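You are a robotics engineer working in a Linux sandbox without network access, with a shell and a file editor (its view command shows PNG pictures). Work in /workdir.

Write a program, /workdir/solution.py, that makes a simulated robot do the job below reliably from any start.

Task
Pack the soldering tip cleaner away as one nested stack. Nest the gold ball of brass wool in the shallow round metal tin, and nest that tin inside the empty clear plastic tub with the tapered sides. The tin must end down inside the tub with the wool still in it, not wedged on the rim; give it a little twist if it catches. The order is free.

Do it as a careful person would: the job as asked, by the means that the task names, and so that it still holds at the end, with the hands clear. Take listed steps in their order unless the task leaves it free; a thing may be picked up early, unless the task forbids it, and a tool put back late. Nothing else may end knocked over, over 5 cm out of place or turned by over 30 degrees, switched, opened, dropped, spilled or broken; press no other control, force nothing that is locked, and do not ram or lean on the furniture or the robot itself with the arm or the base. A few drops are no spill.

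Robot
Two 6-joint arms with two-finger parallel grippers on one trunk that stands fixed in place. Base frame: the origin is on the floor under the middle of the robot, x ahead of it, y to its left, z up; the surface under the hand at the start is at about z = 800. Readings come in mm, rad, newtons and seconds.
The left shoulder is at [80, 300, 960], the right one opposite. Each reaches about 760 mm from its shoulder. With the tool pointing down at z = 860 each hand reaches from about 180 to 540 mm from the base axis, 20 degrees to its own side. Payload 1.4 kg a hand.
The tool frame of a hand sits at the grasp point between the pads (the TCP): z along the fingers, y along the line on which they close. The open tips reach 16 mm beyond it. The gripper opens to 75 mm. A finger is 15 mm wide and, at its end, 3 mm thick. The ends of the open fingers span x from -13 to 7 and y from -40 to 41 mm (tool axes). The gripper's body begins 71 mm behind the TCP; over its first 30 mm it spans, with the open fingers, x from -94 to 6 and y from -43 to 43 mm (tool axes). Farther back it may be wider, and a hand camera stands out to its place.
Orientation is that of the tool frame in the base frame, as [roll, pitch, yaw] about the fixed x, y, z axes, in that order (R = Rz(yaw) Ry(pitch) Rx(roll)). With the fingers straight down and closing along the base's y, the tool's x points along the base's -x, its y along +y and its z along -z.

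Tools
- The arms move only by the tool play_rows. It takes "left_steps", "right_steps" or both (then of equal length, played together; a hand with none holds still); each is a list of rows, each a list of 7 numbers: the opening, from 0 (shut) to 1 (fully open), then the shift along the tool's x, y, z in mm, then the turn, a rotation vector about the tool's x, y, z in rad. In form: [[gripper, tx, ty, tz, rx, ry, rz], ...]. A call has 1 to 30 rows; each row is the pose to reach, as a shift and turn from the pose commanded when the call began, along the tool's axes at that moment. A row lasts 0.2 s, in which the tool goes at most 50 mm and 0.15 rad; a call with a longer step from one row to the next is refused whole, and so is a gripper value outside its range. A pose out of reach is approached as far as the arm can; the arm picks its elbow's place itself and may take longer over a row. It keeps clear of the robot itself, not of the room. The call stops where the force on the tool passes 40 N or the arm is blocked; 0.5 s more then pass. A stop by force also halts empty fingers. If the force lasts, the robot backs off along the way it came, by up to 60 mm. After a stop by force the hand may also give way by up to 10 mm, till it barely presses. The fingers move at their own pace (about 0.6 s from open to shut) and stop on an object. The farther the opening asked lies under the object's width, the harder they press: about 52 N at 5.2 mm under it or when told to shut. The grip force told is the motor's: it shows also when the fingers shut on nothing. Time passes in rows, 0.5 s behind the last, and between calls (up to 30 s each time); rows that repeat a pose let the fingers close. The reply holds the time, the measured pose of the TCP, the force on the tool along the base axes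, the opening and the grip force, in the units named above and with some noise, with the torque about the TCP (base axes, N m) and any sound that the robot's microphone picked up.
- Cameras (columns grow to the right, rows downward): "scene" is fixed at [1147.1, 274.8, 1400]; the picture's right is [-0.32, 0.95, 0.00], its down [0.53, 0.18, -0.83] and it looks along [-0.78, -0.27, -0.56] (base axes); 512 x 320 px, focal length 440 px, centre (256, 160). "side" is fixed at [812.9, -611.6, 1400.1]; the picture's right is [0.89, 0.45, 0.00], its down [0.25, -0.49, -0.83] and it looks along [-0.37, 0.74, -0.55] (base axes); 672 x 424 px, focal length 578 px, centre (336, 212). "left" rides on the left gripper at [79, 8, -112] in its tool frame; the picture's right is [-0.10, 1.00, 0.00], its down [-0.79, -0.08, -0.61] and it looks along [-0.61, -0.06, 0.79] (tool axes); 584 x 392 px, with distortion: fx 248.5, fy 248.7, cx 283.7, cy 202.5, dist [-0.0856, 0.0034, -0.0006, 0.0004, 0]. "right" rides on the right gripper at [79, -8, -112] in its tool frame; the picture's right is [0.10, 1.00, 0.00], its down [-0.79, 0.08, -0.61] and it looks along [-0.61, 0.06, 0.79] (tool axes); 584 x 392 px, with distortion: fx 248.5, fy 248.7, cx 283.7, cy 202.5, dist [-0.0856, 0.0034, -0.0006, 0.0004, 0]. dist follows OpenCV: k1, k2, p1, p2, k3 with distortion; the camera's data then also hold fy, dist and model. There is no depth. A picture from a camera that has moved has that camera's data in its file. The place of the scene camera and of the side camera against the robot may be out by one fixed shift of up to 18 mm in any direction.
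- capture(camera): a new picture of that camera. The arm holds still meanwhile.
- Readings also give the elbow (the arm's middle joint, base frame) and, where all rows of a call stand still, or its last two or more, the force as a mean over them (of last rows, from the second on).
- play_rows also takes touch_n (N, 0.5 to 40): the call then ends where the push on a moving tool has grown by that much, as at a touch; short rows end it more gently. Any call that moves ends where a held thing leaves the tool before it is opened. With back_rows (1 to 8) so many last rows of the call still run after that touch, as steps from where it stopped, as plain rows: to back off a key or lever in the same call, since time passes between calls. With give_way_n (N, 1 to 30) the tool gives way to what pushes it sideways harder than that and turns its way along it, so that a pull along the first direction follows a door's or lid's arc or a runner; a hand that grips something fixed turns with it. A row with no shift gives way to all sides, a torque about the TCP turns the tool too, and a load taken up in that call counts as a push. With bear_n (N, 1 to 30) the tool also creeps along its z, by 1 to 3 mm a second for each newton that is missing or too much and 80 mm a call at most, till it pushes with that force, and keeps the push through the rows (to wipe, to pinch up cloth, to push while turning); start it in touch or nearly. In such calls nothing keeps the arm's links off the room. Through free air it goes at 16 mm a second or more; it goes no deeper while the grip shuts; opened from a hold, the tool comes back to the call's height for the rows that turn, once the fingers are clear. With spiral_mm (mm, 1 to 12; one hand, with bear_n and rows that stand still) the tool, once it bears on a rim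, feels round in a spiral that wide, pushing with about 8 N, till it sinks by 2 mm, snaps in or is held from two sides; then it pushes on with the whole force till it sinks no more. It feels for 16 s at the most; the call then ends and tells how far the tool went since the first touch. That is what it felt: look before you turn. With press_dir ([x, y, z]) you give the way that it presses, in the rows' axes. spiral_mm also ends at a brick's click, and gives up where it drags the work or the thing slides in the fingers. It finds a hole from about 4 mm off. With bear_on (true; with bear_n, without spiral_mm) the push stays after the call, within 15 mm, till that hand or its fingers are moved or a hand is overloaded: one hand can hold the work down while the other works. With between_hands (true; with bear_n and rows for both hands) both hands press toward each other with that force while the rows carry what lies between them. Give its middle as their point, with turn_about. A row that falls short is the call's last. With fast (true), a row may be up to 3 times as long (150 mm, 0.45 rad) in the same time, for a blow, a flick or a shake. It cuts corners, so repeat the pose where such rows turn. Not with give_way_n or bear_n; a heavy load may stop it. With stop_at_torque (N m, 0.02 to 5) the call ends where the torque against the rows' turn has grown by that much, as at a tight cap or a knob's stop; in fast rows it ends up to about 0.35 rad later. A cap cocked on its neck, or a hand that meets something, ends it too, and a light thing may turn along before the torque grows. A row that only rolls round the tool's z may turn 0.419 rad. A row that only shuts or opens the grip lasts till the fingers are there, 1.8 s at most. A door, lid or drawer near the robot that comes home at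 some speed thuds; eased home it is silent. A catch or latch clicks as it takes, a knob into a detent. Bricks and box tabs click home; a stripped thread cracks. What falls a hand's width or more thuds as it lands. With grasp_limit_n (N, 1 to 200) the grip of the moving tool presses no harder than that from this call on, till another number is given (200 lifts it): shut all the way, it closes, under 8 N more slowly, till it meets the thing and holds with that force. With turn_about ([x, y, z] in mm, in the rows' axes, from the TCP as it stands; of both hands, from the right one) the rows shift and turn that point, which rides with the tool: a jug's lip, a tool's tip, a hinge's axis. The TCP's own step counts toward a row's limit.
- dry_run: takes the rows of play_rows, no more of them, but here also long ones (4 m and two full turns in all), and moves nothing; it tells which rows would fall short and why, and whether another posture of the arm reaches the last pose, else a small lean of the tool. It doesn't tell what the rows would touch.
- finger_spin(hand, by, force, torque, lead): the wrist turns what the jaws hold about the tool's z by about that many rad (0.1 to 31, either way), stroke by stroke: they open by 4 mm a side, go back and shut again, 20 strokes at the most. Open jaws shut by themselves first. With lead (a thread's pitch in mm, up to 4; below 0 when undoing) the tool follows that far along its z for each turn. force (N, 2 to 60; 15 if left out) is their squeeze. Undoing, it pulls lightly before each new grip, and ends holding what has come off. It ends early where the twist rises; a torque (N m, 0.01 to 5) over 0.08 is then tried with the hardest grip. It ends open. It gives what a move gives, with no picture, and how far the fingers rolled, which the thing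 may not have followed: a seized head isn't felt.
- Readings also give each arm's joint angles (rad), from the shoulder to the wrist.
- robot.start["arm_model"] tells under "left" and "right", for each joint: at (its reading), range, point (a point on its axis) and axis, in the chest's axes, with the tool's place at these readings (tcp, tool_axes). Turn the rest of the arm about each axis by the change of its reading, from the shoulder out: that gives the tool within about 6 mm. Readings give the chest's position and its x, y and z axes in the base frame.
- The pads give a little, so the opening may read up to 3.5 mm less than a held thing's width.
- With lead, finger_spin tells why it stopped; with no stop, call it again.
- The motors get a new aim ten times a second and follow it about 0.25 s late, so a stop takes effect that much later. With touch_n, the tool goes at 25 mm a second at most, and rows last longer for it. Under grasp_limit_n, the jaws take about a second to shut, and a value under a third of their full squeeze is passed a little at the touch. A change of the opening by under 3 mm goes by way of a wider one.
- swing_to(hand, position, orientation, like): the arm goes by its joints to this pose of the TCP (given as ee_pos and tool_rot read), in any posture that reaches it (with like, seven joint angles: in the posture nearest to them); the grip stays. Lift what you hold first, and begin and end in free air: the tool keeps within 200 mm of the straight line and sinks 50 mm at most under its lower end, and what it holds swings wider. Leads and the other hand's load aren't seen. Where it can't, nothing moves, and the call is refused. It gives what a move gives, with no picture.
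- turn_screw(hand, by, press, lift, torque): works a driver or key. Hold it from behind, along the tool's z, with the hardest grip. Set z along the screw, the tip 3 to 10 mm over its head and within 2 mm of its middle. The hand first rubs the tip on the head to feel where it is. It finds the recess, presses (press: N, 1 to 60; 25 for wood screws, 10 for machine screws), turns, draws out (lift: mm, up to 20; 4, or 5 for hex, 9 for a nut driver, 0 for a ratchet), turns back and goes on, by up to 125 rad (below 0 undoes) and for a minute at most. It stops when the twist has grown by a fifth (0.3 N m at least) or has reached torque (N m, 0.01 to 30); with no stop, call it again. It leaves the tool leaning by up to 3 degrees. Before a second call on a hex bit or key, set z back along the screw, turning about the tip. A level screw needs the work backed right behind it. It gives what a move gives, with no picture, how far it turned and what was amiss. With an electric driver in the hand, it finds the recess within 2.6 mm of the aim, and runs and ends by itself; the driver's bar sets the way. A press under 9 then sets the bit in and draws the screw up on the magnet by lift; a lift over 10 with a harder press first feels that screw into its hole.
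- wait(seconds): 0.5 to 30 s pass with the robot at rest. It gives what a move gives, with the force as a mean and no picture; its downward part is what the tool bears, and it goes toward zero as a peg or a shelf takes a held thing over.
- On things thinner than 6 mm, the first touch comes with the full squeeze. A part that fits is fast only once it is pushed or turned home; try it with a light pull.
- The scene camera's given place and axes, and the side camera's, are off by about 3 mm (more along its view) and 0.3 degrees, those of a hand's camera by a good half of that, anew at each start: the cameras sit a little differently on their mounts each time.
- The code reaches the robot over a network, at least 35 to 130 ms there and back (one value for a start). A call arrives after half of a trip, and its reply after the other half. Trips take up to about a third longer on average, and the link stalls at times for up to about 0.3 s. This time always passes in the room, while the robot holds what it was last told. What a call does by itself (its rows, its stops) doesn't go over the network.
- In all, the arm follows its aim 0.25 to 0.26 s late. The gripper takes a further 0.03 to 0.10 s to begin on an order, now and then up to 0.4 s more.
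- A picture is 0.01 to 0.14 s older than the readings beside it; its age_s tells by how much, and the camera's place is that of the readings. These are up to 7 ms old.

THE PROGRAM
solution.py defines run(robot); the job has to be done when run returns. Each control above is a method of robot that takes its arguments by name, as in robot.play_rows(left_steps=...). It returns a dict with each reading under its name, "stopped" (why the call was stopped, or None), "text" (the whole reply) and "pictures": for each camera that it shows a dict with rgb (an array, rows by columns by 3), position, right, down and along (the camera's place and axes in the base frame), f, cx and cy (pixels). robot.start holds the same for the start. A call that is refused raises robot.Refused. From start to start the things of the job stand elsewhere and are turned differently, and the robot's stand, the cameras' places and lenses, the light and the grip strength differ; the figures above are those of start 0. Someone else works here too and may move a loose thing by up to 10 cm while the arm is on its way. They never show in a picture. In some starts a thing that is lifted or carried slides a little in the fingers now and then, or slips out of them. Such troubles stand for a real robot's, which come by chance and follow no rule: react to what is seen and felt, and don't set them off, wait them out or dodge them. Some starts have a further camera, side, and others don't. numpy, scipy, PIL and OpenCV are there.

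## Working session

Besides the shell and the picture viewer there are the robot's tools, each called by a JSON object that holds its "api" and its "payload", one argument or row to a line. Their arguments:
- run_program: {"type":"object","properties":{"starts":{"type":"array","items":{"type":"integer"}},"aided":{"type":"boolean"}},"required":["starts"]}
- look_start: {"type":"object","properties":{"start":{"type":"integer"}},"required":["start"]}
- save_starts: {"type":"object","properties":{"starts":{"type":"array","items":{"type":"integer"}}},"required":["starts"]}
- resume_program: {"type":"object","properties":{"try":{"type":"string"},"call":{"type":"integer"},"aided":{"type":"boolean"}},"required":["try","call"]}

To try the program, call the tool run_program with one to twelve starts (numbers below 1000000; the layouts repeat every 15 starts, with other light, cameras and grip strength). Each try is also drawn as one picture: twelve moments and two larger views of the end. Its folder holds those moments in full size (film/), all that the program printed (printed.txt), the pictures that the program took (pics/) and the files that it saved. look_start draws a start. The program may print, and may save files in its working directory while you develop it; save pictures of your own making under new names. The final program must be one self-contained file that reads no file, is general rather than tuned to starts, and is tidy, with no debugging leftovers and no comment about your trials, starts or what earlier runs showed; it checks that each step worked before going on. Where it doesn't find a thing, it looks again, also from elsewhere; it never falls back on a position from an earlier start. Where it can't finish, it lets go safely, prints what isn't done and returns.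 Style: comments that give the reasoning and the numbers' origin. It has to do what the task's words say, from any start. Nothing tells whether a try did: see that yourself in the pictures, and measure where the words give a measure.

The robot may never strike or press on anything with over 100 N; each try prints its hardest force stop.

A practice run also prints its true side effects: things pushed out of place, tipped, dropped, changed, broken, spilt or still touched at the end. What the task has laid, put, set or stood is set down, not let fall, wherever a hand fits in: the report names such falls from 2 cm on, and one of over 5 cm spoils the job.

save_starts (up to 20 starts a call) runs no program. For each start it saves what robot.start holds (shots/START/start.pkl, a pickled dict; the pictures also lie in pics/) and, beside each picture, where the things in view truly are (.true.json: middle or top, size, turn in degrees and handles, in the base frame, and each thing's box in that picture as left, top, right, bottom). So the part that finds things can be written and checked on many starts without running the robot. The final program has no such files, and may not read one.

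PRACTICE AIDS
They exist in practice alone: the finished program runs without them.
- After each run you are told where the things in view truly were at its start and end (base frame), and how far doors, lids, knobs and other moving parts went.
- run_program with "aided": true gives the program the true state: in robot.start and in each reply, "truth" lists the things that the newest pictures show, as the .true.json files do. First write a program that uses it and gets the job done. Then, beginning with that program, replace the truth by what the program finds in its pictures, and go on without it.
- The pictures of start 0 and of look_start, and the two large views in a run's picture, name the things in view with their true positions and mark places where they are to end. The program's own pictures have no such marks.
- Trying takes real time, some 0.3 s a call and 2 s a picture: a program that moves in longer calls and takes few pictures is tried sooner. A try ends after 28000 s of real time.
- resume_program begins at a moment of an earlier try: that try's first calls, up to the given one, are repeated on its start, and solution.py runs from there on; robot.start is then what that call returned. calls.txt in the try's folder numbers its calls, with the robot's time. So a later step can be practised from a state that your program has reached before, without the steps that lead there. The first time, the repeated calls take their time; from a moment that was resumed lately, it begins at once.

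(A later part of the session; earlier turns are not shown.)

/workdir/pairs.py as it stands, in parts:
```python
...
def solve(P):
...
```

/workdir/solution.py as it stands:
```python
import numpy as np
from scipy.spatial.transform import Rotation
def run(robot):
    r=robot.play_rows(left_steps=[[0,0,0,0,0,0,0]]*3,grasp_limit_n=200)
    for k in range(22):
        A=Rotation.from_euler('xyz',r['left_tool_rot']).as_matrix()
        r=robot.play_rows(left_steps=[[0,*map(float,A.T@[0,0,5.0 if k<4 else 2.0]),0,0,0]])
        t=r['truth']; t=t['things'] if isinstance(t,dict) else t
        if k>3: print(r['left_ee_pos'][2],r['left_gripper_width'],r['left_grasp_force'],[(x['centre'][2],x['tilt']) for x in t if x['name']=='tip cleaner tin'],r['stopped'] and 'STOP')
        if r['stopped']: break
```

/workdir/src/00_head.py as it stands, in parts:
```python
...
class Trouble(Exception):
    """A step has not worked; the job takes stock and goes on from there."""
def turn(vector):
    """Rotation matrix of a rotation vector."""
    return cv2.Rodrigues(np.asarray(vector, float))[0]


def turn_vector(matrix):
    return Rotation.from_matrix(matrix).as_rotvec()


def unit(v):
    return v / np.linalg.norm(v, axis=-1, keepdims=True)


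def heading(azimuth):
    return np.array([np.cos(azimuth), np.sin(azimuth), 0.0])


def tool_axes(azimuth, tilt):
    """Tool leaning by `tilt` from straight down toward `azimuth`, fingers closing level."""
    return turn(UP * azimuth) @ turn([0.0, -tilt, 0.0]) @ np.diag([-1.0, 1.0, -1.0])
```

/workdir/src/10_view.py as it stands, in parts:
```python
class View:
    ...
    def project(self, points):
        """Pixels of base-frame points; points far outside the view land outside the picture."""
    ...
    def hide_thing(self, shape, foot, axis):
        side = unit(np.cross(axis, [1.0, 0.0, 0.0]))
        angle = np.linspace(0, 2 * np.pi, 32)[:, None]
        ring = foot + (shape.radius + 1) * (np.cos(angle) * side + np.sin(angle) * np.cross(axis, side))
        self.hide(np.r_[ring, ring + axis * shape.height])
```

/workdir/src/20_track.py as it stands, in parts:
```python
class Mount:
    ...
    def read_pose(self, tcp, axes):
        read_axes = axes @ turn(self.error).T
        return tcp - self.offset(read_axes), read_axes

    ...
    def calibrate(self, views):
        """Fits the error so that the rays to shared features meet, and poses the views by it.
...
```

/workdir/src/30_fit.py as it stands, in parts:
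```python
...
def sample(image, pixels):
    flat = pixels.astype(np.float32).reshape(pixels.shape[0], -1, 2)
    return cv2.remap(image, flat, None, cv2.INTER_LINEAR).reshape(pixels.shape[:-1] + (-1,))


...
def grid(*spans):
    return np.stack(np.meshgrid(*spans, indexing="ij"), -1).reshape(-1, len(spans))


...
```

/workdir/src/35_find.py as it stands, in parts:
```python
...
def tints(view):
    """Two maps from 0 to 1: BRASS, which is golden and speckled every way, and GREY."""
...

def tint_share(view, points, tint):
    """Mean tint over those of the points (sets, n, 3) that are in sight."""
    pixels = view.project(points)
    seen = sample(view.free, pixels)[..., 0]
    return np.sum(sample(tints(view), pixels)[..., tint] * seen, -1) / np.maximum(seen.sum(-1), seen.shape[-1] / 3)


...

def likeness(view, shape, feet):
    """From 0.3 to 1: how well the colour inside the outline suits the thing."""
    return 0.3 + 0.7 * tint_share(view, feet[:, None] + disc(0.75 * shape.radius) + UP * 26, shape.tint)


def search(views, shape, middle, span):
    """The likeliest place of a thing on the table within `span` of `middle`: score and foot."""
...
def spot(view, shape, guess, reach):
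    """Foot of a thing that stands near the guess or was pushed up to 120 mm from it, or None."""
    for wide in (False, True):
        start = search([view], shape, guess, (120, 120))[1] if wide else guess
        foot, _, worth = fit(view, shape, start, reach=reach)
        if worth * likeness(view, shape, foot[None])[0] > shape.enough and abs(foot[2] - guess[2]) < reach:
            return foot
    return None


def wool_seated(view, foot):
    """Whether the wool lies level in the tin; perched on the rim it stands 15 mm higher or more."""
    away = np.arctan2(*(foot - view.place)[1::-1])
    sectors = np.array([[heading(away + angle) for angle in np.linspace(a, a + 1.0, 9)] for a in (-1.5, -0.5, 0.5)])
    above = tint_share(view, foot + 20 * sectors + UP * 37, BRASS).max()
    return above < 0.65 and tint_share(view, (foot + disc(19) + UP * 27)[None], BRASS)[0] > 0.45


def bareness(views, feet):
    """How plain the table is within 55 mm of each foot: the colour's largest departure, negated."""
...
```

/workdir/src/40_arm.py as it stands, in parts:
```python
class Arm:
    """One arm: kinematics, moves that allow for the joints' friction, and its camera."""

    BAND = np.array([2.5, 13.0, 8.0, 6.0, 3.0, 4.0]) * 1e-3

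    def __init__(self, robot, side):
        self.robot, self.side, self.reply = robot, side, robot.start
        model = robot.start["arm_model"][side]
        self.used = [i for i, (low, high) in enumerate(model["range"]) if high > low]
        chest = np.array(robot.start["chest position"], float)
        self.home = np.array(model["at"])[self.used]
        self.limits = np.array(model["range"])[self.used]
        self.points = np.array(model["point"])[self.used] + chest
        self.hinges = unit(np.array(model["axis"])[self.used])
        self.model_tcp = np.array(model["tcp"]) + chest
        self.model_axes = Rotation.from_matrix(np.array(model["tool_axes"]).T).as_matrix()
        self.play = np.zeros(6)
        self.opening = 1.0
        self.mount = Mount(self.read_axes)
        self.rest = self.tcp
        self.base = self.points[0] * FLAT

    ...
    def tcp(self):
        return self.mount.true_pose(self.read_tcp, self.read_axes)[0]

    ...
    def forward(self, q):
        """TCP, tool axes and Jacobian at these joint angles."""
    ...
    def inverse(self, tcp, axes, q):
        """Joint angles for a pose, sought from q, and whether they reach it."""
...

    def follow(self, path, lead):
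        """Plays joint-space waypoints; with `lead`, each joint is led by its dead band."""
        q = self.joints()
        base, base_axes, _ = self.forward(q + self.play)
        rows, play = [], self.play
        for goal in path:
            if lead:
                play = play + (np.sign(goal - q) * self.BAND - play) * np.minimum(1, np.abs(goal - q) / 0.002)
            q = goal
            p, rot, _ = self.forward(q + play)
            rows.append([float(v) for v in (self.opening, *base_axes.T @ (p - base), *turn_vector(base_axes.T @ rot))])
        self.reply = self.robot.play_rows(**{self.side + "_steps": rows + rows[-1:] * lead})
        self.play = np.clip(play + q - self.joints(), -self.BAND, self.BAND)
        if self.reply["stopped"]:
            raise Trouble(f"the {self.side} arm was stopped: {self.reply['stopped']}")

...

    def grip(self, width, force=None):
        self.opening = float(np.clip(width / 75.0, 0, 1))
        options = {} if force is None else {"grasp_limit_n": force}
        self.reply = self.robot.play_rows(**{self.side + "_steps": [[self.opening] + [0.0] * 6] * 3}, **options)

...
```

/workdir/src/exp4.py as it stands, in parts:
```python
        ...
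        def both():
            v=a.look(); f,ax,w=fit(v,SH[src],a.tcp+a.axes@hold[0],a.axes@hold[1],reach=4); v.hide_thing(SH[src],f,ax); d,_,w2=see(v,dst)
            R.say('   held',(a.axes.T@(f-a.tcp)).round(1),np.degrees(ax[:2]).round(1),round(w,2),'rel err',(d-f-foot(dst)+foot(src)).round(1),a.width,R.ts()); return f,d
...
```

```bash
cd /workdir; python3 - <<'E'
s=open('src/35_find.py').read()
s=s.replace('''def tint_share(view, points, tint):
    """Mean tint over those of the points (sets, n, 3) that are in sight."""
    pixels = view.project(points)
    seen = sample(view.free, pixels)[..., 0]
    return np.sum(sample(tints(view), pixels)[..., tint] * seen, -1) / np.maximum(seen.sum(-1), seen.shape[-1] / 3)
''','''def tint_share(view, points, tint, unseen=0.0):
    """Mean tint of each set of points (sets, n, 3); what is short of a third in sight counts as `unseen`."""
    pixels = view.project(points)
    seen = sample(view.free, pixels)[..., 0]
    short = np.maximum(0, seen.shape[1] / 3 - seen.sum(1))
    return (np.sum(sample(tints(view), pixels)[..., tint] * seen, 1) + unseen * short) / (seen.sum(1) + short)
''')
s=s.replace('''def likeness(view, shape, feet):''','''def likeness(view, shape, feet, unseen=0.0):''').replace('+ UP * 26, shape.tint)','+ UP * 26, shape.tint, unseen)')
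s=s.replace('likeness(view, shape, foot[None])[0]','likeness(view, shape, foot[None], 1.0)[0]')
open('src/35_find.py','w').write(s)

s=open('src/40_arm.py').read()
a,b=s.index('    def follow'),s.index('    def grip')
s=s[:a]+'''    def follow(self, path):
        """Plays joint-space waypoints. A joint that turns back is first led across its dead band."""
        q = self.joints()
        base, base_axes, _ = self.forward(q + self.play)
        rows = []
        for goal in path:
            way = np.where(np.abs(goal - q) > 0.0005, np.sign(goal - q), self.way)
            self.play = np.where(way != self.way, way * self.BAND, self.play)
            q, self.way = goal, way
            p, rot, _ = self.forward(q + self.play)
            rows.append([float(v) for v in (self.opening, *base_axes.T @ (p - base), *turn_vector(base_axes.T @ rot))])
        self.reply = self.robot.play_rows(**{self.side + "_steps": rows + rows[-1:]})
        self.play = self.play + q - self.joints()
        if self.reply["stopped"]:
            self.play, self.way = np.zeros(6), np.zeros(6)
            raise Trouble(f"the {self.side} arm was stopped: {self.reply['stopped']}")

    def move(self, tcp, axes, pace=25.0):
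        """Straight to a pose at `pace` mm a row; False if the way leaves the arm's reach."""
        start, start_axes = self.tcp, self.axes
        q = first = self.joints()
        swing = turn_vector(axes @ start_axes.T)
        count = int(np.clip(np.ceil(max(np.linalg.norm(tcp - start) / pace, np.linalg.norm(swing) / 0.09)), 1, 29))
        path = []
        for share in np.arange(1, count + 1) / count:
            pose = self.mount.read_pose(start + (tcp - start) * share, turn(swing * share) @ start_axes)
            q, reached = self.inverse(*pose, q)
            if not reached:
                break
            path.append(q)
        if path:
            self.follow(path)
            self.play = np.where(np.abs(self.joints() - first) > 0.02, self.way * self.BAND, self.play)
        return reached

    def nudge(self, shift, rising=False):
        """Shifts the TCP by base, shoulder and wrist alone, the shoulder going one way only.

        Near full stretch a millimetre through the elbow needs a large counter-turn of the
        shoulder, whose dead band then throws the hand up or down by a centimetre.
        """
        q, joints = self.joints(), [0, 1, 3]
        goal = q.copy()
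        for _ in range(3):
            p, _, jac = self.forward(goal)
            goal[joints] += np.linalg.solve(jac[:3, joints], self.read_tcp + shift - p)
        if ((goal[1] - q[1]) * jac[2, 1] > 0) != rising:
            goal[1] = q[1]
        count = int(np.ceil(np.linalg.norm(shift) / 8))
        self.follow([q + (goal - q) * (k + 1) / count for k in range(count)])

    def lift(self, height):
        """Straight up till the TCP is at this height."""
        for _ in range(4):
            if self.tcp[2] < height - 2:
                self.nudge(UP * (height - self.tcp[2]), rising=True)

    def sink(self, goal, within=1.2):
        """Down to the goal in short steps, centring on the way; False if the hand is held up."""
        level = 0
        for _ in range(60):
            miss = goal - self.tcp
            off = np.linalg.norm(miss[:2])
            level += miss[2] > -1.0
            if level and (off < within or level > 3):
                return True
            lag = self.way[1] * self.play[1] - self.BAND[1]
            if lag > self.PRESS:
                break
            across = miss * FLAT * min(0.9, 3.0 / off) if off > 0.6 and lag < self.PRESS / 2 else 0.0
            self.nudge(across - UP * (0.0 if level else np.clip(-miss[2] / 2.5, 2.0, 5.0)))
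        return False

'''+s[b:]
s=s.replace('''4.0]) * 1e-3
''','''4.0]) * 1e-3
    PRESS = 0.026
''').replace('        self.play = np.zeros(6)\n        self.opening','        self.play, self.way = np.zeros(6), np.zeros(6)\n        self.opening')
open('src/40_arm.py','w').write(s)
E
cat > src/50_job.py <<'E'


TIP = np.array([6.0, 0.0, 16.0])
GRIP_HEIGHT = {WOOL: 12.0, FULL_TIN: 11.0}
STEEPEST, FLATTEST = np.radians(30), np.radians(58)
SURVEY = [(367, 0.19, 190, 0.3, 0.62), (444, 0.39, 190, 0.45, 0.65), (471, 0.30, 140, 0.45, 0.8), (444, 0.135, 150, 0.5, 0.82)]
HAND = np.array([(6, y * (41 + 0.2 * s), 16 - s) for s in (0, 15, 30, 45, 60) for y in (-1, 1)]
                + [(x, y, z) for x, z in ((92, -105), (100, -130)) for y in (-35, 0, 35)])


def apart(a, b):
    return np.linalg.norm((a - b) * FLAT, axis=-1)


class Job:
    def __init__(self, robot):
        self.arms = [Arm(robot, side) for side in ("right", "left")]
        self.arm = None
        self.places, self.views = {}, []
        self.load = None
        self.setbacks = 0

    def use(self, arm):
        """Makes this the working arm; the other one goes back to its own side first."""
        if self.arm is not arm:
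            self.park()
        self.arm = arm
        if not arm.mount.known:
            self.survey()

    def rise(self):
        self.arm.lift(TABLE + 90)

    def park(self):
        if self.arm:
            self.rise()
            arm, self.arm = self.arm, None
            arm.move(arm.tcp * FLAT + UP * (TABLE + 150) - heading(arm.azimuth(arm.tcp)) * 70, arm.axes)
            arm.move(arm.rest + UP * 60, tool_axes(0.0, 0.3), pace=35.0)

    def look_from(self, radius, azimuth, height, yaw, tilt):
        arm = self.arm
        self.rise()
        arm.move(arm.base + heading(azimuth) * radius + UP * (TABLE + height), tool_axes(yaw, tilt), pace=35.0)
        return arm.look()

    def survey(self):
        arm = self.arm
        inward = -np.sign(arm.base[1])
        swing = (0.0, 0.15, -0.15)[self.setbacks % 3]
        self.views = [self.look_from(radius, inward * (azimuth + swing), height, inward * (yaw + swing), tilt)
                      for radius, azimuth, height, yaw, tilt in SURVEY]
        arm.mount.calibrate(self.views)

    def take_stock(self):
        best = {}
        for arm in sorted(self.arms, key=lambda arm: arm is not self.arm):
            known = arm.mount.known
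            self.use(arm)
            if known:
                self.survey()
            for shape in (WOOL, TIN, FULL_TIN, TUB):
                score, foot = search(self.views, shape, np.array([625.0, 0.0, TABLE + 3]), (175, 330))
                if shape not in best or score > best[shape][0]:
                    best[shape] = score, foot
            shapes = (FULL_TIN, TUB) if best[FULL_TIN][0] > best[TIN][0] else (WOOL, TIN, TUB)
            if all(best[shape][0] > 0.9 * shape.enough for shape in shapes):
                break
        self.places = {shape: best[shape][1] for shape in shapes}

    def lookout(self, place, aside=0.0):
        arm = self.arm
        azimuth = arm.azimuth(place)
        radius = np.clip(apart(place, arm.base) - 80, 330, 560)
        return self.look_from(radius, azimuth + aside, 140, azimuth - 1.5 * aside, 0.7)

    def follow(self, view, shape, reach=10.0):
        """Brings a thing's place up to date from this view; gives how far it has shifted."""
        foot = spot(view, shape, self.places[shape], reach)
        if foot is None:
            raise Trouble(f"the {shape.name} is out of sight")
        shift = apart(foot, self.places[shape])
        self.places[shape] = foot
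        return shift

    def locate(self, shape):
        for aside in (0.0, 0.12, -0.12):
            view = self.lookout(self.places[shape], aside)
            foot = spot(view, shape, self.places[shape], 18.0)
            if foot is not None:
                self.places[shape] = foot
                return view
        raise Trouble(f"the {shape.name} is out of sight")

    @staticmethod
    def least_tilt(arm, tip, yaw):
        """The most upright lean with which this arm's fingertips reach a point."""
        def reaches(tilt):
            axes = tool_axes(yaw, tilt)
            q, reached = arm.inverse(*arm.mount.read_pose(tip - axes @ TIP, axes), arm.home)
            return reached and q[2] > 0.6

        low, high = STEEPEST, FLATTEST + 0.25
        for _ in range(7):
            middle = (low + high) / 2
            low, high = (low, middle) if reaches(middle) else (middle, high)
        return high

    def stance(self, arm, foot, low, high, others):
        """Yaw and lean for fingertips between two heights over a foot, and what they cost."""
        options = []
        favourite = (0.0, 0.0, 0.4, -0.4)[self.setbacks % 4]
        for skew in sorted((0.0, 0.2, -0.2, 0.4, -0.4, 0.7, -0.7, 1.0, -1.0), key=lambda s: abs(s - favourite)):
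            yaw = arm.azimuth(foot) + skew
            tilt = self.least_tilt(arm, foot + UP * high, yaw)
            hand = foot + UP * low + (HAND - TIP) @ tool_axes(yaw, tilt).T
            room = min([5.0] + [apart(point, self.places[other]) - other.radius for other in others for point in hand
                                if point[2] < self.places[other][2] + other.height + 4])
            options.append((tilt + (5 - room) * 0.03 + (tilt > FLATTEST), yaw, tilt))
            if room == 5 and tilt < FLATTEST:
                break
        return min(options)

    def plan(self, arm, shape, vessel, goal):
        """Cost, the yaws at both ends and the one lean that keeps the load level; None out of reach."""
        others = [other for other in self.places if other is not shape]
        grip, rim = GRIP_HEIGHT[shape], vessel.height if vessel else 0.0
        start = self.stance(arm, self.places[shape], grip, grip + 25, others)
        end = self.stance(arm, goal, max(grip, rim - 15), grip + rim + 10, [o for o in others if o is not vessel])
        tilt = max(start[2], end[2])
        return (max(start[0], end[0]), start[1], end[1], tilt) if tilt < FLATTEST else None

    def free_spot(self, near):
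        """A bare place on the table that both arms reach."""
        feet = grid(np.arange(500.0, 650, 12), np.arange(-120.0, 121, 12), [TABLE + 3])
        fits = np.all([apart(feet, arm.base) < 635 for arm in self.arms]
                      + [apart(feet, place) > shape.radius + 60 for shape, place in self.places.items()], 0)
        if not fits.any():
            raise Trouble("there is no room to set anything down")
        feet = feet[fits]
        return feet[np.argmax(bareness(self.views, feet) - apart(feet, near) / 1500)]

    def pick(self, shape, yaw, tilt):
        arm = self.arm
        axes, tips = tool_axes(yaw, tilt), UP * GRIP_HEIGHT[shape] + heading(yaw)
        arm.grip(75)
        for back, up in ((15, 65), (2, 35)):
            arm.move(self.places[shape] + tips + UP * up - heading(yaw) * back - axes @ TIP, axes, pace=15.0)
            if self.follow(arm.look(), shape) > 15:
                raise Trouble(f"the {shape.name} has been moved")
        for up in (19, 1):
            if not arm.sink(self.places[shape] + tips + UP * up - arm.axes @ TIP, within=2.0):
                raise Trouble(f"the hand met something on its way down to the {shape.name}")
            if self.follow(arm.look(), shape) > 7:
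                raise Trouble(f"the {shape.name} has been moved")
        arm.grip(0, 25)
        if abs(arm.width - 2 * shape.radius + 1) > 3:
            raise Trouble(f"the fingers closed to {arm.width:.0f} mm, not on the {shape.name}")
        self.load = Load(arm, shape, self.places.pop(shape))
        self.load.look(depth=2.0)

    def carry(self, goal, yaw):
        """Level to above the goal, 11 mm over the tin's height or over the tub if that is near."""
        arm, load = self.arm, self.load
        path = np.linspace(load.foot, goal, 20)
        top = max([30.0] + [shape.height for shape, place in self.places.items() if apart(path, place).min() < 100])
        foot = goal + UP * (top + 11)
        arm.lift(arm.tcp[2] + foot[2] - load.foot[2])
        axes = turn(UP * (yaw - load.yaw)) @ load.tool
        if not arm.move(foot - axes @ load.offset, axes, pace=12.0):
            raise Trouble(f"the {arm.side} arm cannot carry the {load.shape.name} that far")

    def aim(self, vessel, yaw):
        """Carries the load over the vessel, and follows the vessel till it is seen to stand still."""
        self.carry(self.places[vessel], yaw)
        for _ in range(6):
            shift = self.follow(self.load.look(), vessel, reach=12.0)
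            if apart(self.load.foot, self.places[vessel]) > 9:
                self.carry(self.places[vessel], yaw)
            elif shift < 2.5:
                return
        raise Trouble(f"the {vessel.name} does not stay in place")

    def lower_into(self, vessel, yaw):
        arm, load = self.arm, self.load
        for ahead in (0.0, -3.0, 3.0):
            self.aim(vessel, yaw)
            floor, tips = self.places[vessel], (arm.tcp + arm.axes @ TIP - load.foot)[2]
            if vessel is TUB:
                depth = 32 - 0.38 * np.degrees(np.arccos(-arm.axes[2, 2]))
                height, ahead = max(5.0, vessel.height - depth - tips), ahead + 3
            else:
                height = np.clip(vessel.height + 4 - tips, 12.0, 18.0)
            middle = floor + heading(yaw) * ahead
            load.sink(middle + UP * (vessel.height + 6), within=1.0)
            for twist in (0.0, 0.12, -0.12):
                if twist:
                    load.twist(twist)
                if load.sink(middle + UP * height, within=3.0) or load.foot[2] < floor[2] + vessel.height - 6:
                    return
        raise Trouble(f"the {load.shape.name} does not go into the {vessel.name}")

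    def release(self):
        """Lets go in a tight place."""
        arm, width = self.arm, self.arm.width
        free = max(width + 3.2, 2 * self.load.shape.radius + 1.5)
        arm.grip(free)
        self.load = None
        arm.lift(arm.tcp[2] + 7)
        arm.grip(width - 1.5)
        arm.grip(free)
        self.rise()
        arm.grip(75)

    def set_down(self, foot, yaw):
        if apart(self.load.foot, foot) > 8:
            self.carry(foot, yaw)
        self.load.sink(foot - UP * 3, within=5.0)
        self.places[self.load.shape], self.load = foot, None
        self.arm.grip(75)
        self.rise()

    def transfer(self, shape, vessel):
        """Puts a thing into a vessel, by way of the middle of the table if no arm reaches both."""
        plans = [(self.plan(arm, shape, vessel, self.places[vessel]), arm) for arm in self.arms]
        plans = [pair for pair in plans if pair[0]]
        if not plans:
            self.shift(shape)
            return self.transfer(shape, vessel)
        self.use(min(plans, key=lambda pair: pair[0][0])[1])
        self.locate(vessel)
        view = self.locate(shape)
        plan = self.plan(self.arm, shape, vessel, self.places[vessel])
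        if plan is None:
            raise Trouble(f"the {shape.name} or the {vessel.name} is out of reach")
        self.pick(shape, plan[1], plan[3])
        self.lower_into(vessel, plan[2])
        self.release()

    def shift(self, shape):
        raise Trouble("no relay")

    def recover(self):
        """Leaves the hand empty and clear of the table."""
        if self.load and self.load.held():
            self.set_down(self.load.origin, self.load.yaw)
        self.load = None
        if self.arm:
            self.arm.grip(75)
            self.rise()

    def work(self):
        """Does whatever is still to do; raises Trouble unless the stack is seen to be complete."""
        self.take_stock()
        if WOOL in self.places:
            self.transfer(WOOL, TIN)
            self.places[FULL_TIN] = self.places.pop(TIN)
        if not wool_seated(self.locate(FULL_TIN), self.places[FULL_TIN]):
            raise Trouble("the wool is perched on the tin's rim")
        if apart(self.places[FULL_TIN], self.places[TUB]) > 30:
            self.transfer(FULL_TIN, TUB)
        view = self.locate(TUB)
        self.places[FULL_TIN] = self.places[TUB] + UP * 3.5
        self.follow(view, FULL_TIN)
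        tin, tub = self.places[FULL_TIN], self.places[TUB]
        if apart(tin, tub) > 10 or tin[2] - tub[2] > 10 or not wool_seated(view, tin):
            raise Trouble("the tin is not down in the tub with the wool in it")


class Load:
    """A thing in the fingers, and where it sits in them."""

    def __init__(self, arm, shape, foot):
        self.arm, self.shape, self.origin = arm, shape, foot
        self.tool, self.width = arm.axes, arm.width
        self.yaw = np.arctan2(self.tool[1, 2], self.tool[0, 2])
        self.offset, self.axis = self.tool.T @ (foot - arm.tcp), self.tool.T @ UP

    @property
    def foot(self):
        return self.arm.tcp + self.arm.axes @ self.offset

    def held(self):
        return abs(self.arm.width - self.width) < 3

    def look(self, depth=0.5):
        """Measures the seat again, as the thing may have slid; gives the view with it masked out."""
        arm = self.arm
        view = arm.look()
        foot, axis, _ = fit(view, self.shape, self.foot, arm.axes @ self.axis, reach=10.0, depth=depth)
        self.offset, self.axis = arm.axes.T @ (foot - arm.tcp), arm.axes.T @ axis
        view.hide_thing(self.shape, foot, axis)
        return view

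    def sink(self, foot, within):
        return self.arm.sink(foot - self.arm.axes @ self.offset, within)

    def twist(self, angle):
        axes = turn(UP * angle) @ self.arm.axes
        self.arm.move(self.foot - axes @ self.offset, axes)


def run(robot):
    job = Job(robot)
    left_undone = None
    for job.setbacks in range(8):
        try:
            job.recover()
            job.work()
            left_undone = None
            break
        except Trouble as trouble:
            left_undone = trouble
    job.recover()
    job.park()
    print(f"Not done: {left_undone}." if left_undone else "The wool is in the tin, and the tin is in the tub.")
E
cat > src/dev.py <<'E'

import pickle, sys as _sys
class Rec:
    """dev only: records calls, readings and truth"""
    def __init__(s, robot):
        s.r=robot; s.start=robot.start; s.Refused=robot.Refused; s.log=[]; s.th={}; s.lines=[]; s.note('start',{},robot.start)
    def note(s,name,kw,r):
        t=r.get('truth') or []
        if isinstance(t,dict): t=t['things']
        for x in t: s.th[x['name']]=x
        if name=='start': r={k:v for k,v in r.items() if k!='pictures'}
        s.log.append(dict(name=name,kw=kw,tag=_where(),reply={k:v for k,v in r.items() if k!='truth'},truth={k:dict(v) for k,v in s.th.items() if k in _N}))
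    def __getattr__(s,name):
        def f(**kw):
            r=getattr(s.r,name)(**kw); s.note(name,kw,r); return r
        return f
    def T(s,n): return np.array(s.th[_N['wtu'.index(n)]]['centre'],float)
    def ts(s): return ' '.join(f"{n[-3:]}{'%d,%d,%d'%tuple(s.th[n]['centre'])}/{s.th[n]['tilt']}" for n in _N if n in s.th)
    def say(s,*a): s.lines.append(' '.join(str(x) for x in (len(s.log)-1,*a)))
    def save(s):
        pickle.dump(s.log,open('log.pkl','wb')); open('notes.txt','w').write('\n'.join(s.lines)+'\n')
_N=('brass wool','tip cleaner tin','plastic tub')
def _where():
    f=_sys._getframe(1)
    while f:
        if f.f_code.co_name in('survey','locate','pick','aim','lower_into','release','set_down','recover','park','work','unwedge','settle'): return f.f_code.co_name
        f=f.f_back
    return ''
KEY={WOOL:'w',TIN:'t',FULL_TIN:'t',TUB:'u'}; NM={WOOL:'wool',TIN:'tin',FULL_TIN:'full',TUB:'tub'}
def _err(sh,f):
    k=KEY[sh]
    return (f-R.T(k)-{'w':-13,'t':-12.4,'u':-23.6}[k]*UP).round(1) if _N['wtu'.index(k)] in R.th else f.round()
def _wrap(o,name,after):
    g=o[name] if isinstance(o,dict) else getattr(o,name)
    def f(*a,**k):
        r=g(*a,**k); after(r,*a,**k); return r
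    o.__setitem__(name,f) if isinstance(o,dict) else setattr(o,name,f)
def _looked(v,s):
    v.entry=R.log[-1]; v.entry.update(view=dict(place=v.place.copy(),axes=v.axes.copy()),tcp=s.tcp,tool=s.axes,width=s.width,error=s.mount.error)
def _cal(r,m,views):
    R.say('mount',np.degrees(m.error).round(1))
    for v in views:
        tool=v.axes@v.seat[1].T; v.entry.update(view=dict(place=v.place.copy(),axes=v.axes.copy()),tool=tool,tcp=v.place-tool@v.seat[0])
def _seat(s):
    d=s.arm.tcp+s.arm.axes@TIP-s.foot; return 'tips up %.1f fwd %.1f lat %.1f w %.1f'%(d[2],d@unit(s.arm.axes[:,2]*FLAT),d@s.arm.axes[:,1],s.arm.width)
_wrap(Arm,'look',_looked); _wrap(Mount,'calibrate',_cal)
_wrap(globals(),'fit',lambda r,v,sh,*a,**k:R.say('   fit',_where(),NM[sh],_err(sh,r[0]),np.degrees(r[1][:2]).round(1),round(r[2],2),round(float(likeness(v,sh,r[0][None],1.0)[0]),2)))
_wrap(globals(),'search',lambda r,vs,sh,*a:R.say('  search',len(vs),NM[sh],round(r[0],2),_err(sh,r[1])))
_wrap(globals(),'wool_seated',lambda r,*a:R.say('seated',r,R.ts()))
_wrap(Job,'pick',lambda r,s,sh,yaw,tilt:R.say('PICKED',NM[sh],s.arm.side,'tilt',round(np.degrees(tilt)),'skew %.1f'%(yaw-s.arm.azimuth(s.arm.tcp)),_seat(s.load),R.ts()))
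_wrap(Job,'aim',lambda r,s,*a:R.say('aimed',_seat(s.load),R.ts()))
_wrap(Load,'sink',lambda r,s,foot,within:R.say('sunk',r,(s.foot-foot).round(1),R.ts()))
_wrap(Job,'release',lambda r,s:R.say('RELEASED',R.ts()))
_wrap(Job,'set_down',lambda r,s,*a:R.say('SET DOWN',R.ts()))
def _trouble(s,*a): Exception.__init__(s,*a); R.say('TROUBLE',_where(),a[0][:90],R.ts()); print('T:',a[0][:70])
Trouble.__init__=_trouble
_run=run
def run(robot):
    global R
    R=Rec(robot)
    try: _run(R)
    finally: R.say('END',R.ts()); R.save()
E
cat mk.sh; cat > mk.sh <<'E'
#!/bin/bash
cd /workdir; cat src/[0-9]*.py > solution.py; for a in "$@"; do cat src/$a.py >> solution.py; done; python3 -c "import ast;ast.parse(open('solution.py').read())"
E
./mk.sh dev
```

```text
#!/bin/bash
cd /workdir; cat src/[0-9]*.py $(for f in "$@"; do echo src/$f.py; done) > solution.py; python3 -c "import ast;ast.parse(open('solution.py').read())"
```

{"api": "run_program", "payload": {
  "starts": [1,3],
  "aided": true
}}

```text
start 1: the program ran to its end; ended at 275 s after 160 calls; force stops 0; side effects: brass wool tipped; picture: runs/017_start1/film.png
truly, at the start (base frame, mm): brass wool middle [650.0, -60.0, 813.0], turned -90.0 degrees; tip cleaner tin middle [612.0, 38.0, 812.0], turned 103.0 degrees; plastic tub middle [642.0, 173.0, 824.0], turned -137.0 degrees; cleaning brush middle [515.0, -330.0, 817.0], turned -78.0 degrees; rechargeable battery middle [508.0, 376.0, 828.0], turned -15.0 degrees; repair form pad middle [529.0, 276.0, 803.0], turned -97.0 degrees; rechargeable battery middle [510.0, 398.0, 828.0], turned -38.0 degrees; rechargeable battery middle [511.0, 419.0, 828.0], turned -61.0 degrees; terminal block middle [525.0, -190.0, 813.0], turned -97.0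 degrees; slotted terminal screw middle [527.0, -174.0, 828.0], turned to 0.0 degrees (shut 0.0, open 340.0); battery rack middle [512.0, 430.0, 808.0], turned -94.0 degrees; rechargeable battery middle [513.0, 441.0, 828.0], turned -84.0 degrees; rechargeable battery middle [514.0, 462.0, 828.0], turned -107.0 degrees; lid middle [610.0, -300.0, 847.0], turned -120.0 degrees; flux jar middle [610.0, -300.0, 825.0], turned -120.0 degrees; rechargeable battery middle [516.0, 484.0, 828.0], turned -130.0 degrees
truly, at the end (base frame, mm): brass wool middle [610.0, 38.0, 829.0], turned -73.0 degrees; tip cleaner tin middle [610.0, 38.0, 812.0], turned 104.0 degrees; plastic tub middle [642.0, 173.0, 824.0], turned -137.0 degrees; cleaning brush middle [515.0, -330.0, 817.0], turned -78.0 degrees; rechargeable battery middle [508.0, 376.0, 828.0], turned -15.0 degrees; rechargeable battery middle [510.0, 398.0, 828.0], turned -38.0 degrees; repair form pad middle [529.0, 276.0, 803.0], turned -97.0 degrees; rechargeable battery middle [511.0, 419.0, 828.0], turned -61.0 degrees; terminal block middle [525.0, -190.0, 813.0], turned -97.0 degrees; rechargeable battery middle [513.0, 441.0, 828.0], turned -84.0 degrees; battery rack middle [512.0, 430.0, 808.0], turned -94.0 degrees; lid middle [610.0, -300.0, 847.0], turned -120.0 degrees; rechargeable battery middle [514.0, 462.0, 828.0], turned -107.0 degrees; flux jar middle [610.0, -300.0, 825.0], turned -120.0 degrees; rechargeable battery middle [516.0, 484.0, 828.0], turned -130.0 degrees; small nut middle [613.0, 204.0, 801.0], turned -80.0 degrees
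truly, parts that move: slotted terminal screw turns from 0 (shut) to 340 (open) degrees: 0 at the start, 0 to 0 on the way, 0 at the end; cross-head terminal screw turns from 0 (shut) to 340 (open) degrees: 0 at the start, 0 to 0 on the way, 0 at the end; pouch zip slides from 0 (shut) to 110 (open) mm: 0 at the start, 0 to 0 on the way, 0 at the end; tool pouch lid turns from 0 (shut) to 160 (open) degrees: -0 at the start, -0 to -0 on the way, -0 at the end
T: the wool is perched on the tin's rim
T: the wool is perched on the tin's rim
T: the wool is perched on the tin's rim
T: the wool is perched on the tin's rim
T: the wool is perched on the tin's rim
T: the wool is perched on the tin's rim
T: the wool is perched on the tin's rim
T: the wool is perched on the tin's rim
Not done: the wool is perched on the tin's rim.

start 3: the program ran to its end; ended at 204 s after 157 calls; force stops 0; side effects: none; picture: runs/017_start3/film.png
truly, at the start (base frame, mm): brass wool middle [626.0, 77.0, 813.0], turned -163.0 degrees; tip cleaner tin middle [620.0, -50.0, 812.0], turned 90.0 degrees; plastic tub middle [608.0, -173.0, 824.0], turned 43.0 degrees; orange-ringed screwdriver bit middle [418.0, -328.0, 815.0], turned 46.0 degrees; yellow-ringed screwdriver bit middle [424.0, -334.0, 815.0], turned 46.0 degrees; green-ringed screwdriver bit middle [444.0, -289.0, 815.0], turned 46.0 degrees; black-ringed screwdriver bit middle [430.0, -340.0, 815.0], turned 46.0 degrees; cross-head screwdriver middle [400.0, -233.0, 813.0], turned 45.0 degrees; fuse box lid middle [353.0, 368.0, 840.0], turned to -0.0 degrees (shut 0.0, open 110.0); sticky note middle [467.0, -280.0, 824.0], turned 46.0 degrees; white-ringed screwdriver bit middle [468.0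, -312.0, 815.0], turned 46.0 degrees; fuse box middle [353.0, 368.0, 827.0], turned 0.0 degrees; bit case lid middle [468.0, -272.0, 821.0], turned to -0.0 degrees (shut 0.0, open 150.0); bit case middle [466.0, -271.0, 810.0], turned 46.0 degrees; wire offcut middle [361.0, -359.0, 800.0], turned 90.0 degrees; pump plunger middle [328.0, 252.0, 807.0], slid to -0.0 (shut 0.0, open 18.0)
truly, at the end (base frame, mm): brass wool middle [607.0, -176.0, 821.0], turned 173.0 degrees; tip cleaner tin middle [607.0, -176.0, 816.0], turned 83.0 degrees; plastic tub middle [607.0, -174.0, 824.0], turned 43.0 degrees; orange-ringed screwdriver bit middle [418.0, -328.0, 815.0], turned 46.0 degrees; fuse box lid middle [353.0, 368.0, 840.0], turned to -0.0 degrees (shut 0.0, open 110.0); yellow-ringed screwdriver bit middle [424.0, -334.0, 815.0], turned 46.0 degrees; cross-head screwdriver middle [400.0, -233.0, 813.0], turned 45.0 degrees; black-ringed screwdriver bit middle [430.0, -340.0, 815.0], turned 46.0 degrees; sticky note middle [467.0, -280.0, 824.0], turned 46.0 degrees; bit case lid middle [468.0, -272.0, 821.0], turned to -0.0 degrees (shut 0.0, open 150.0); white-ringed screwdriver bit middle [468.0, -312.0, 815.0], turned 46.0 degrees; fuse box middle [353.0, 368.0, 827.0], turned 0.0 degrees; bit case middle [466.0, -271.0, 810.0], turned 46.0 degrees; wire offcut middle [361.0, -359.0, 800.0], turned 90.0 degrees; ratchet screwdriver middle [336.0, 329.0, 828.0], turned 9.0 degrees; multimeter dial middle [378.0, 438.0, 861.0], turned to 0.0 degrees (shut 0.0, open 180.0)
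truly, parts that move: fuse box lid turns from 0 (shut) to 110 (open) degrees: -0 at the start, -0 to -0 on the way, -0 at the end; bit case lid turns from 0 (shut) to 150 (open) degrees: -0 at the start, -0 to -0 on the way, -0 at the end; pump plunger slides from 0 (shut) to 18 (open) mm: -0 at the start, -0 to -0 on the way, -0 at the end; soldering iron switch slides from 0 (shut) to 6 (open) mm: -0 at the start, -0 to -0 on the way, -0 at the end; multimeter dial turns from 0 (shut) to 180 (open) degrees: 0 at the start, 0 to 0 on the way, 0 at the end; heat-sink clip jaw turns from 0 (shut) to 22 (open) degrees: -0 at the start, -0 to -0 on the way, -0 at the end; bit case latch turns from 0 (shut) to 75 (open) degrees: 0 at the start, 0 to 0 on the way, 0 at the end; tool pouch lid turns from 0 (shut) to 160 (open) degrees: -0 at the start, -0 to -0 on the way, -0 at the end
T: the right arm was stopped: stopped in row 9 (right hand): the held thi
The wool is in the tin, and the tin is in the tub.
```

```bash
cd /workdir && ls && wc -l src/*.py && cat runs/017_start1/notes.txt | head -120
```

```text
an1.py
an2.py
an3.py
an4.py
an5.py
ba.py
calib.py
common.py
dat.py
exp_base.py
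kin.py
lag.py
mk.sh
pairs.py
pics
runs
sheet.py
shots
solution.py
src
src_old1
start0
steps.py
sv.py
t1.py
t10.py
t11.py
t2.py
t3.py
t4.py
t5.py
t6.py
t7.py
t8.py
t9.py
t_mount.py
v
   35 src/00_head.py
   64 src/10_view.py
   87 src/20_track.py
  133 src/30_fit.py
   84 src/35_find.py
  162 src/40_arm.py
  316 src/50_job.py
   62 src/dev.py
   38 src/dev_rec.py
   52 src/exp1.py
   18 src/exp2.py
   56 src/exp3.py
   68 src/exp4.py
   22 src/exp5.py
   24 src/exp6.py
   37 src/exp7.py
 1258 total
9 mount [ 0.  -1.5 -2. ]
9   search 4 wool 0.33 [-10.  -5.   3.]
9   search 4 tin 0.31 [-7.  -8.   3.4]
9   search 4 full 0.1 [  33.  -108.     3.4]
9   search 4 tub 0.16 [-7.  -8.   2.6]
11    fit locate tin [-1.4 -0.8  2.5] [-0.3  0.1] 0.43 1.0
13    fit locate wool [-2.9 -3.1  4.2] [-0.4 -0.1] 0.38 0.99
16    fit pick wool [-3.4 -0.1  4.5] [-1.1  0.4] 0.35 0.98
18    fit pick wool [-2.   1.4  2.7] [-1.1  0.5] 0.34 0.98
26    fit pick wool [-3.1  0.9  2.6] [0. 0.] 0.36 0.96
32    fit pick wool [-2.9  1.1  2.2] [-0.2 -0.4] 0.37 0.94
34    fit pick wool [-2.6  1.2  2.2] [-0.5 -1.2] 0.32 0.92
34 PICKED wool right tilt 42 skew -0.0 tips up 11.5 fwd -2.3 lat 0.4 w 49.0 ool653,-59,813/0 tin612,38,812/0 tub642,173,824/0
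39    fit aim wool [-3.4 -1.  -3.2] [ 0.8 -1.5] 0.17 0.98
39    fit aim tin [-2.   1.6  3.6] [ 0.  -0.2] 0.36 1.0
39 aimed tips up 17.7 fwd -0.1 lat 2.1 w 49.0 ool611,34,846/1 tin612,38,812/0 tub642,173,824/0
41 sunk True [-0.3  1.  -8.6] ool613,41,841/0 tin612,38,812/0 tub642,173,824/0
60 sunk False [6.5 4.5 5.3] ool620,47,838/2 tin614,39,813/0 tub642,173,824/0
68 RELEASED ool610,38,829/40 tin610,38,812/0 tub642,173,824/0
70    fit locate full [-1.8 -0.7  3.2] [ 0.  -0.2] 0.36 0.98
70 seated False ool610,38,829/40 tin610,38,812/0 tub642,173,824/0
70 TROUBLE work the wool is perched on the tin's rim ool610,38,829/40 tin610,38,812/0 tub642,173,824/0
79 mount [-0.2 -1.3 -2.2]
79   search 4 wool 0.21 [-12.5 -13.  -13. ]
79   search 4 tin 0.14 [  92.5 -130.5    3.4]
79   search 4 full 0.2 [-7.5 -8.   3.4]
79   search 4 tub 0.17 [-9.5 -8.   2.6]
81    fit locate full [-3.7 -1.2  2.2] [0. 0.] 0.34 1.0
81 seated False ool610,38,829/40 tin610,38,812/0 tub642,173,824/0
81 TROUBLE work the wool is perched on the tin's rim ool610,38,829/40 tin610,38,812/0 tub642,173,824/0
90 mount [-0.6 -1.1 -2.2]
90   search 4 wool 0.2 [-15. -13. -13.]
90   search 4 tin 0.14 [185.  244.5   3.4]
90   search 4 full 0.18 [-10.   -8.    3.4]
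90   search 4 tub 0.14 [-12.   -8.    2.6]
100 mount [-0.1 -2.4  0.5]
100   search 4 wool 0.14 [-15.    4.5 -13. ]
100   search 4 tin 0.16 [ 157.5 -120.5    3.4]
100   search 4 full 0.24 [-5.  -0.5  3.4]
100   search 4 tub 0.24 [-7.  -3.   2.6]
102    fit locate full [-3.5 -1.6  3.2] [-0.7 -0. ] 0.35 0.8
102 seated False ool610,38,829/40 tin610,38,812/0 tub642,173,824/0
102 TROUBLE work the wool is perched on the tin's rim ool610,38,829/40 tin610,38,812/0 tub642,173,824/0
111 mount [ 0.4 -2.3  0.3]
111   search 4 wool 0.15 [-15.   -0.5 -13. ]
111   search 4 tin 0.14 [185.  254.5   3.4]
111   search 4 full 0.24 [-12.5  -3.    3.4]
111   search 4 tub 0.23 [-9.5 -5.5  2.6]
113    fit locate full [-5.1 -2.9  2.1] [-0.6  0.3] 0.33 0.82
113 seated False ool610,38,829/40 tin610,38,812/0 tub642,173,824/0
113 TROUBLE work the wool is perched on the tin's rim ool610,38,829/40 tin610,38,812/0 tub642,173,824/0
122 mount [ 0.6 -2.2  0.2]
122   search 4 wool 0.15 [-15.   2. -13.]
122   search 4 tin 0.16 [ 155.  -118.     3.4]
122   search 4 full 0.25 [-10.   -0.5   3.4]
122   search 4 tub 0.2 [-12.   -3.    2.6]
124    fit locate full [-5.  -2.9  1.6] [-0.4 -0.2] 0.35 0.8
124 seated False ool610,38,829/40 tin610,38,812/0 tub642,173,824/0
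124 TROUBLE work the wool is perched on the tin's rim ool610,38,829/40 tin610,38,812/0 tub642,173,824/0
133 mount [ 0.3 -2.3  0.2]
133   search 4 wool 0.15 [-12.5   2.  -13. ]
133   search 4 tin 0.16 [ 162.5 -123.     3.4]
133   search 4 full 0.24 [-5.  -0.5  3.4]
133   search 4 tub 0.25 [-9.5 -3.   2.6]
135    fit locate full [-4.7 -2.   2.6] [-0.7 -0. ] 0.35 0.82
135 seated False ool610,38,829/40 tin610,38,812/0 tub642,173,824/0
135 TROUBLE work the wool is perched on the tin's rim ool610,38,829/40 tin610,38,812/0 tub642,173,824/0
144 mount [ 0.3 -2.3  0.7]
144   search 4 wool 0.15 [-15.   2. -13.]
144   search 4 tin 0.13 [185.  267.    3.4]
144   search 4 full 0.26 [-7.5 -0.5  3.4]
144   search 4 tub 0.24 [-7.  -0.5  2.6]
146    fit locate full [-5.  -1.8  2.7] [-0.6 -0.1] 0.33 0.81
146 seated False ool610,38,829/40 tin610,38,812/0 tub642,173,824/0
146 TROUBLE work the wool is perched on the tin's rim ool610,38,829/40 tin610,38,812/0 tub642,173,824/0
155 mount [ 0.5 -2.1  0.3]
155   search 4 wool 0.15 [-15.   2. -13.]
155   search 4 tin 0.16 [ 152.5 -115.5    3.4]
155   search 4 full 0.24 [-10.   -0.5   3.4]
155   search 4 tub 0.2 [-12.   -3.    2.6]
157    fit locate full [-5.3 -2.5  1.7] [-0.6 -0.3] 0.34 0.81
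157 seated False ool610,38,829/40 tin610,38,812/0 tub642,173,824/0
157 TROUBLE work the wool is perched on the tin's rim ool610,38,829/40 tin610,38,812/0 tub642,173,824/0
160 END ool610,38,829/40 tin610,38,812/0 tub642,173,824/0
```

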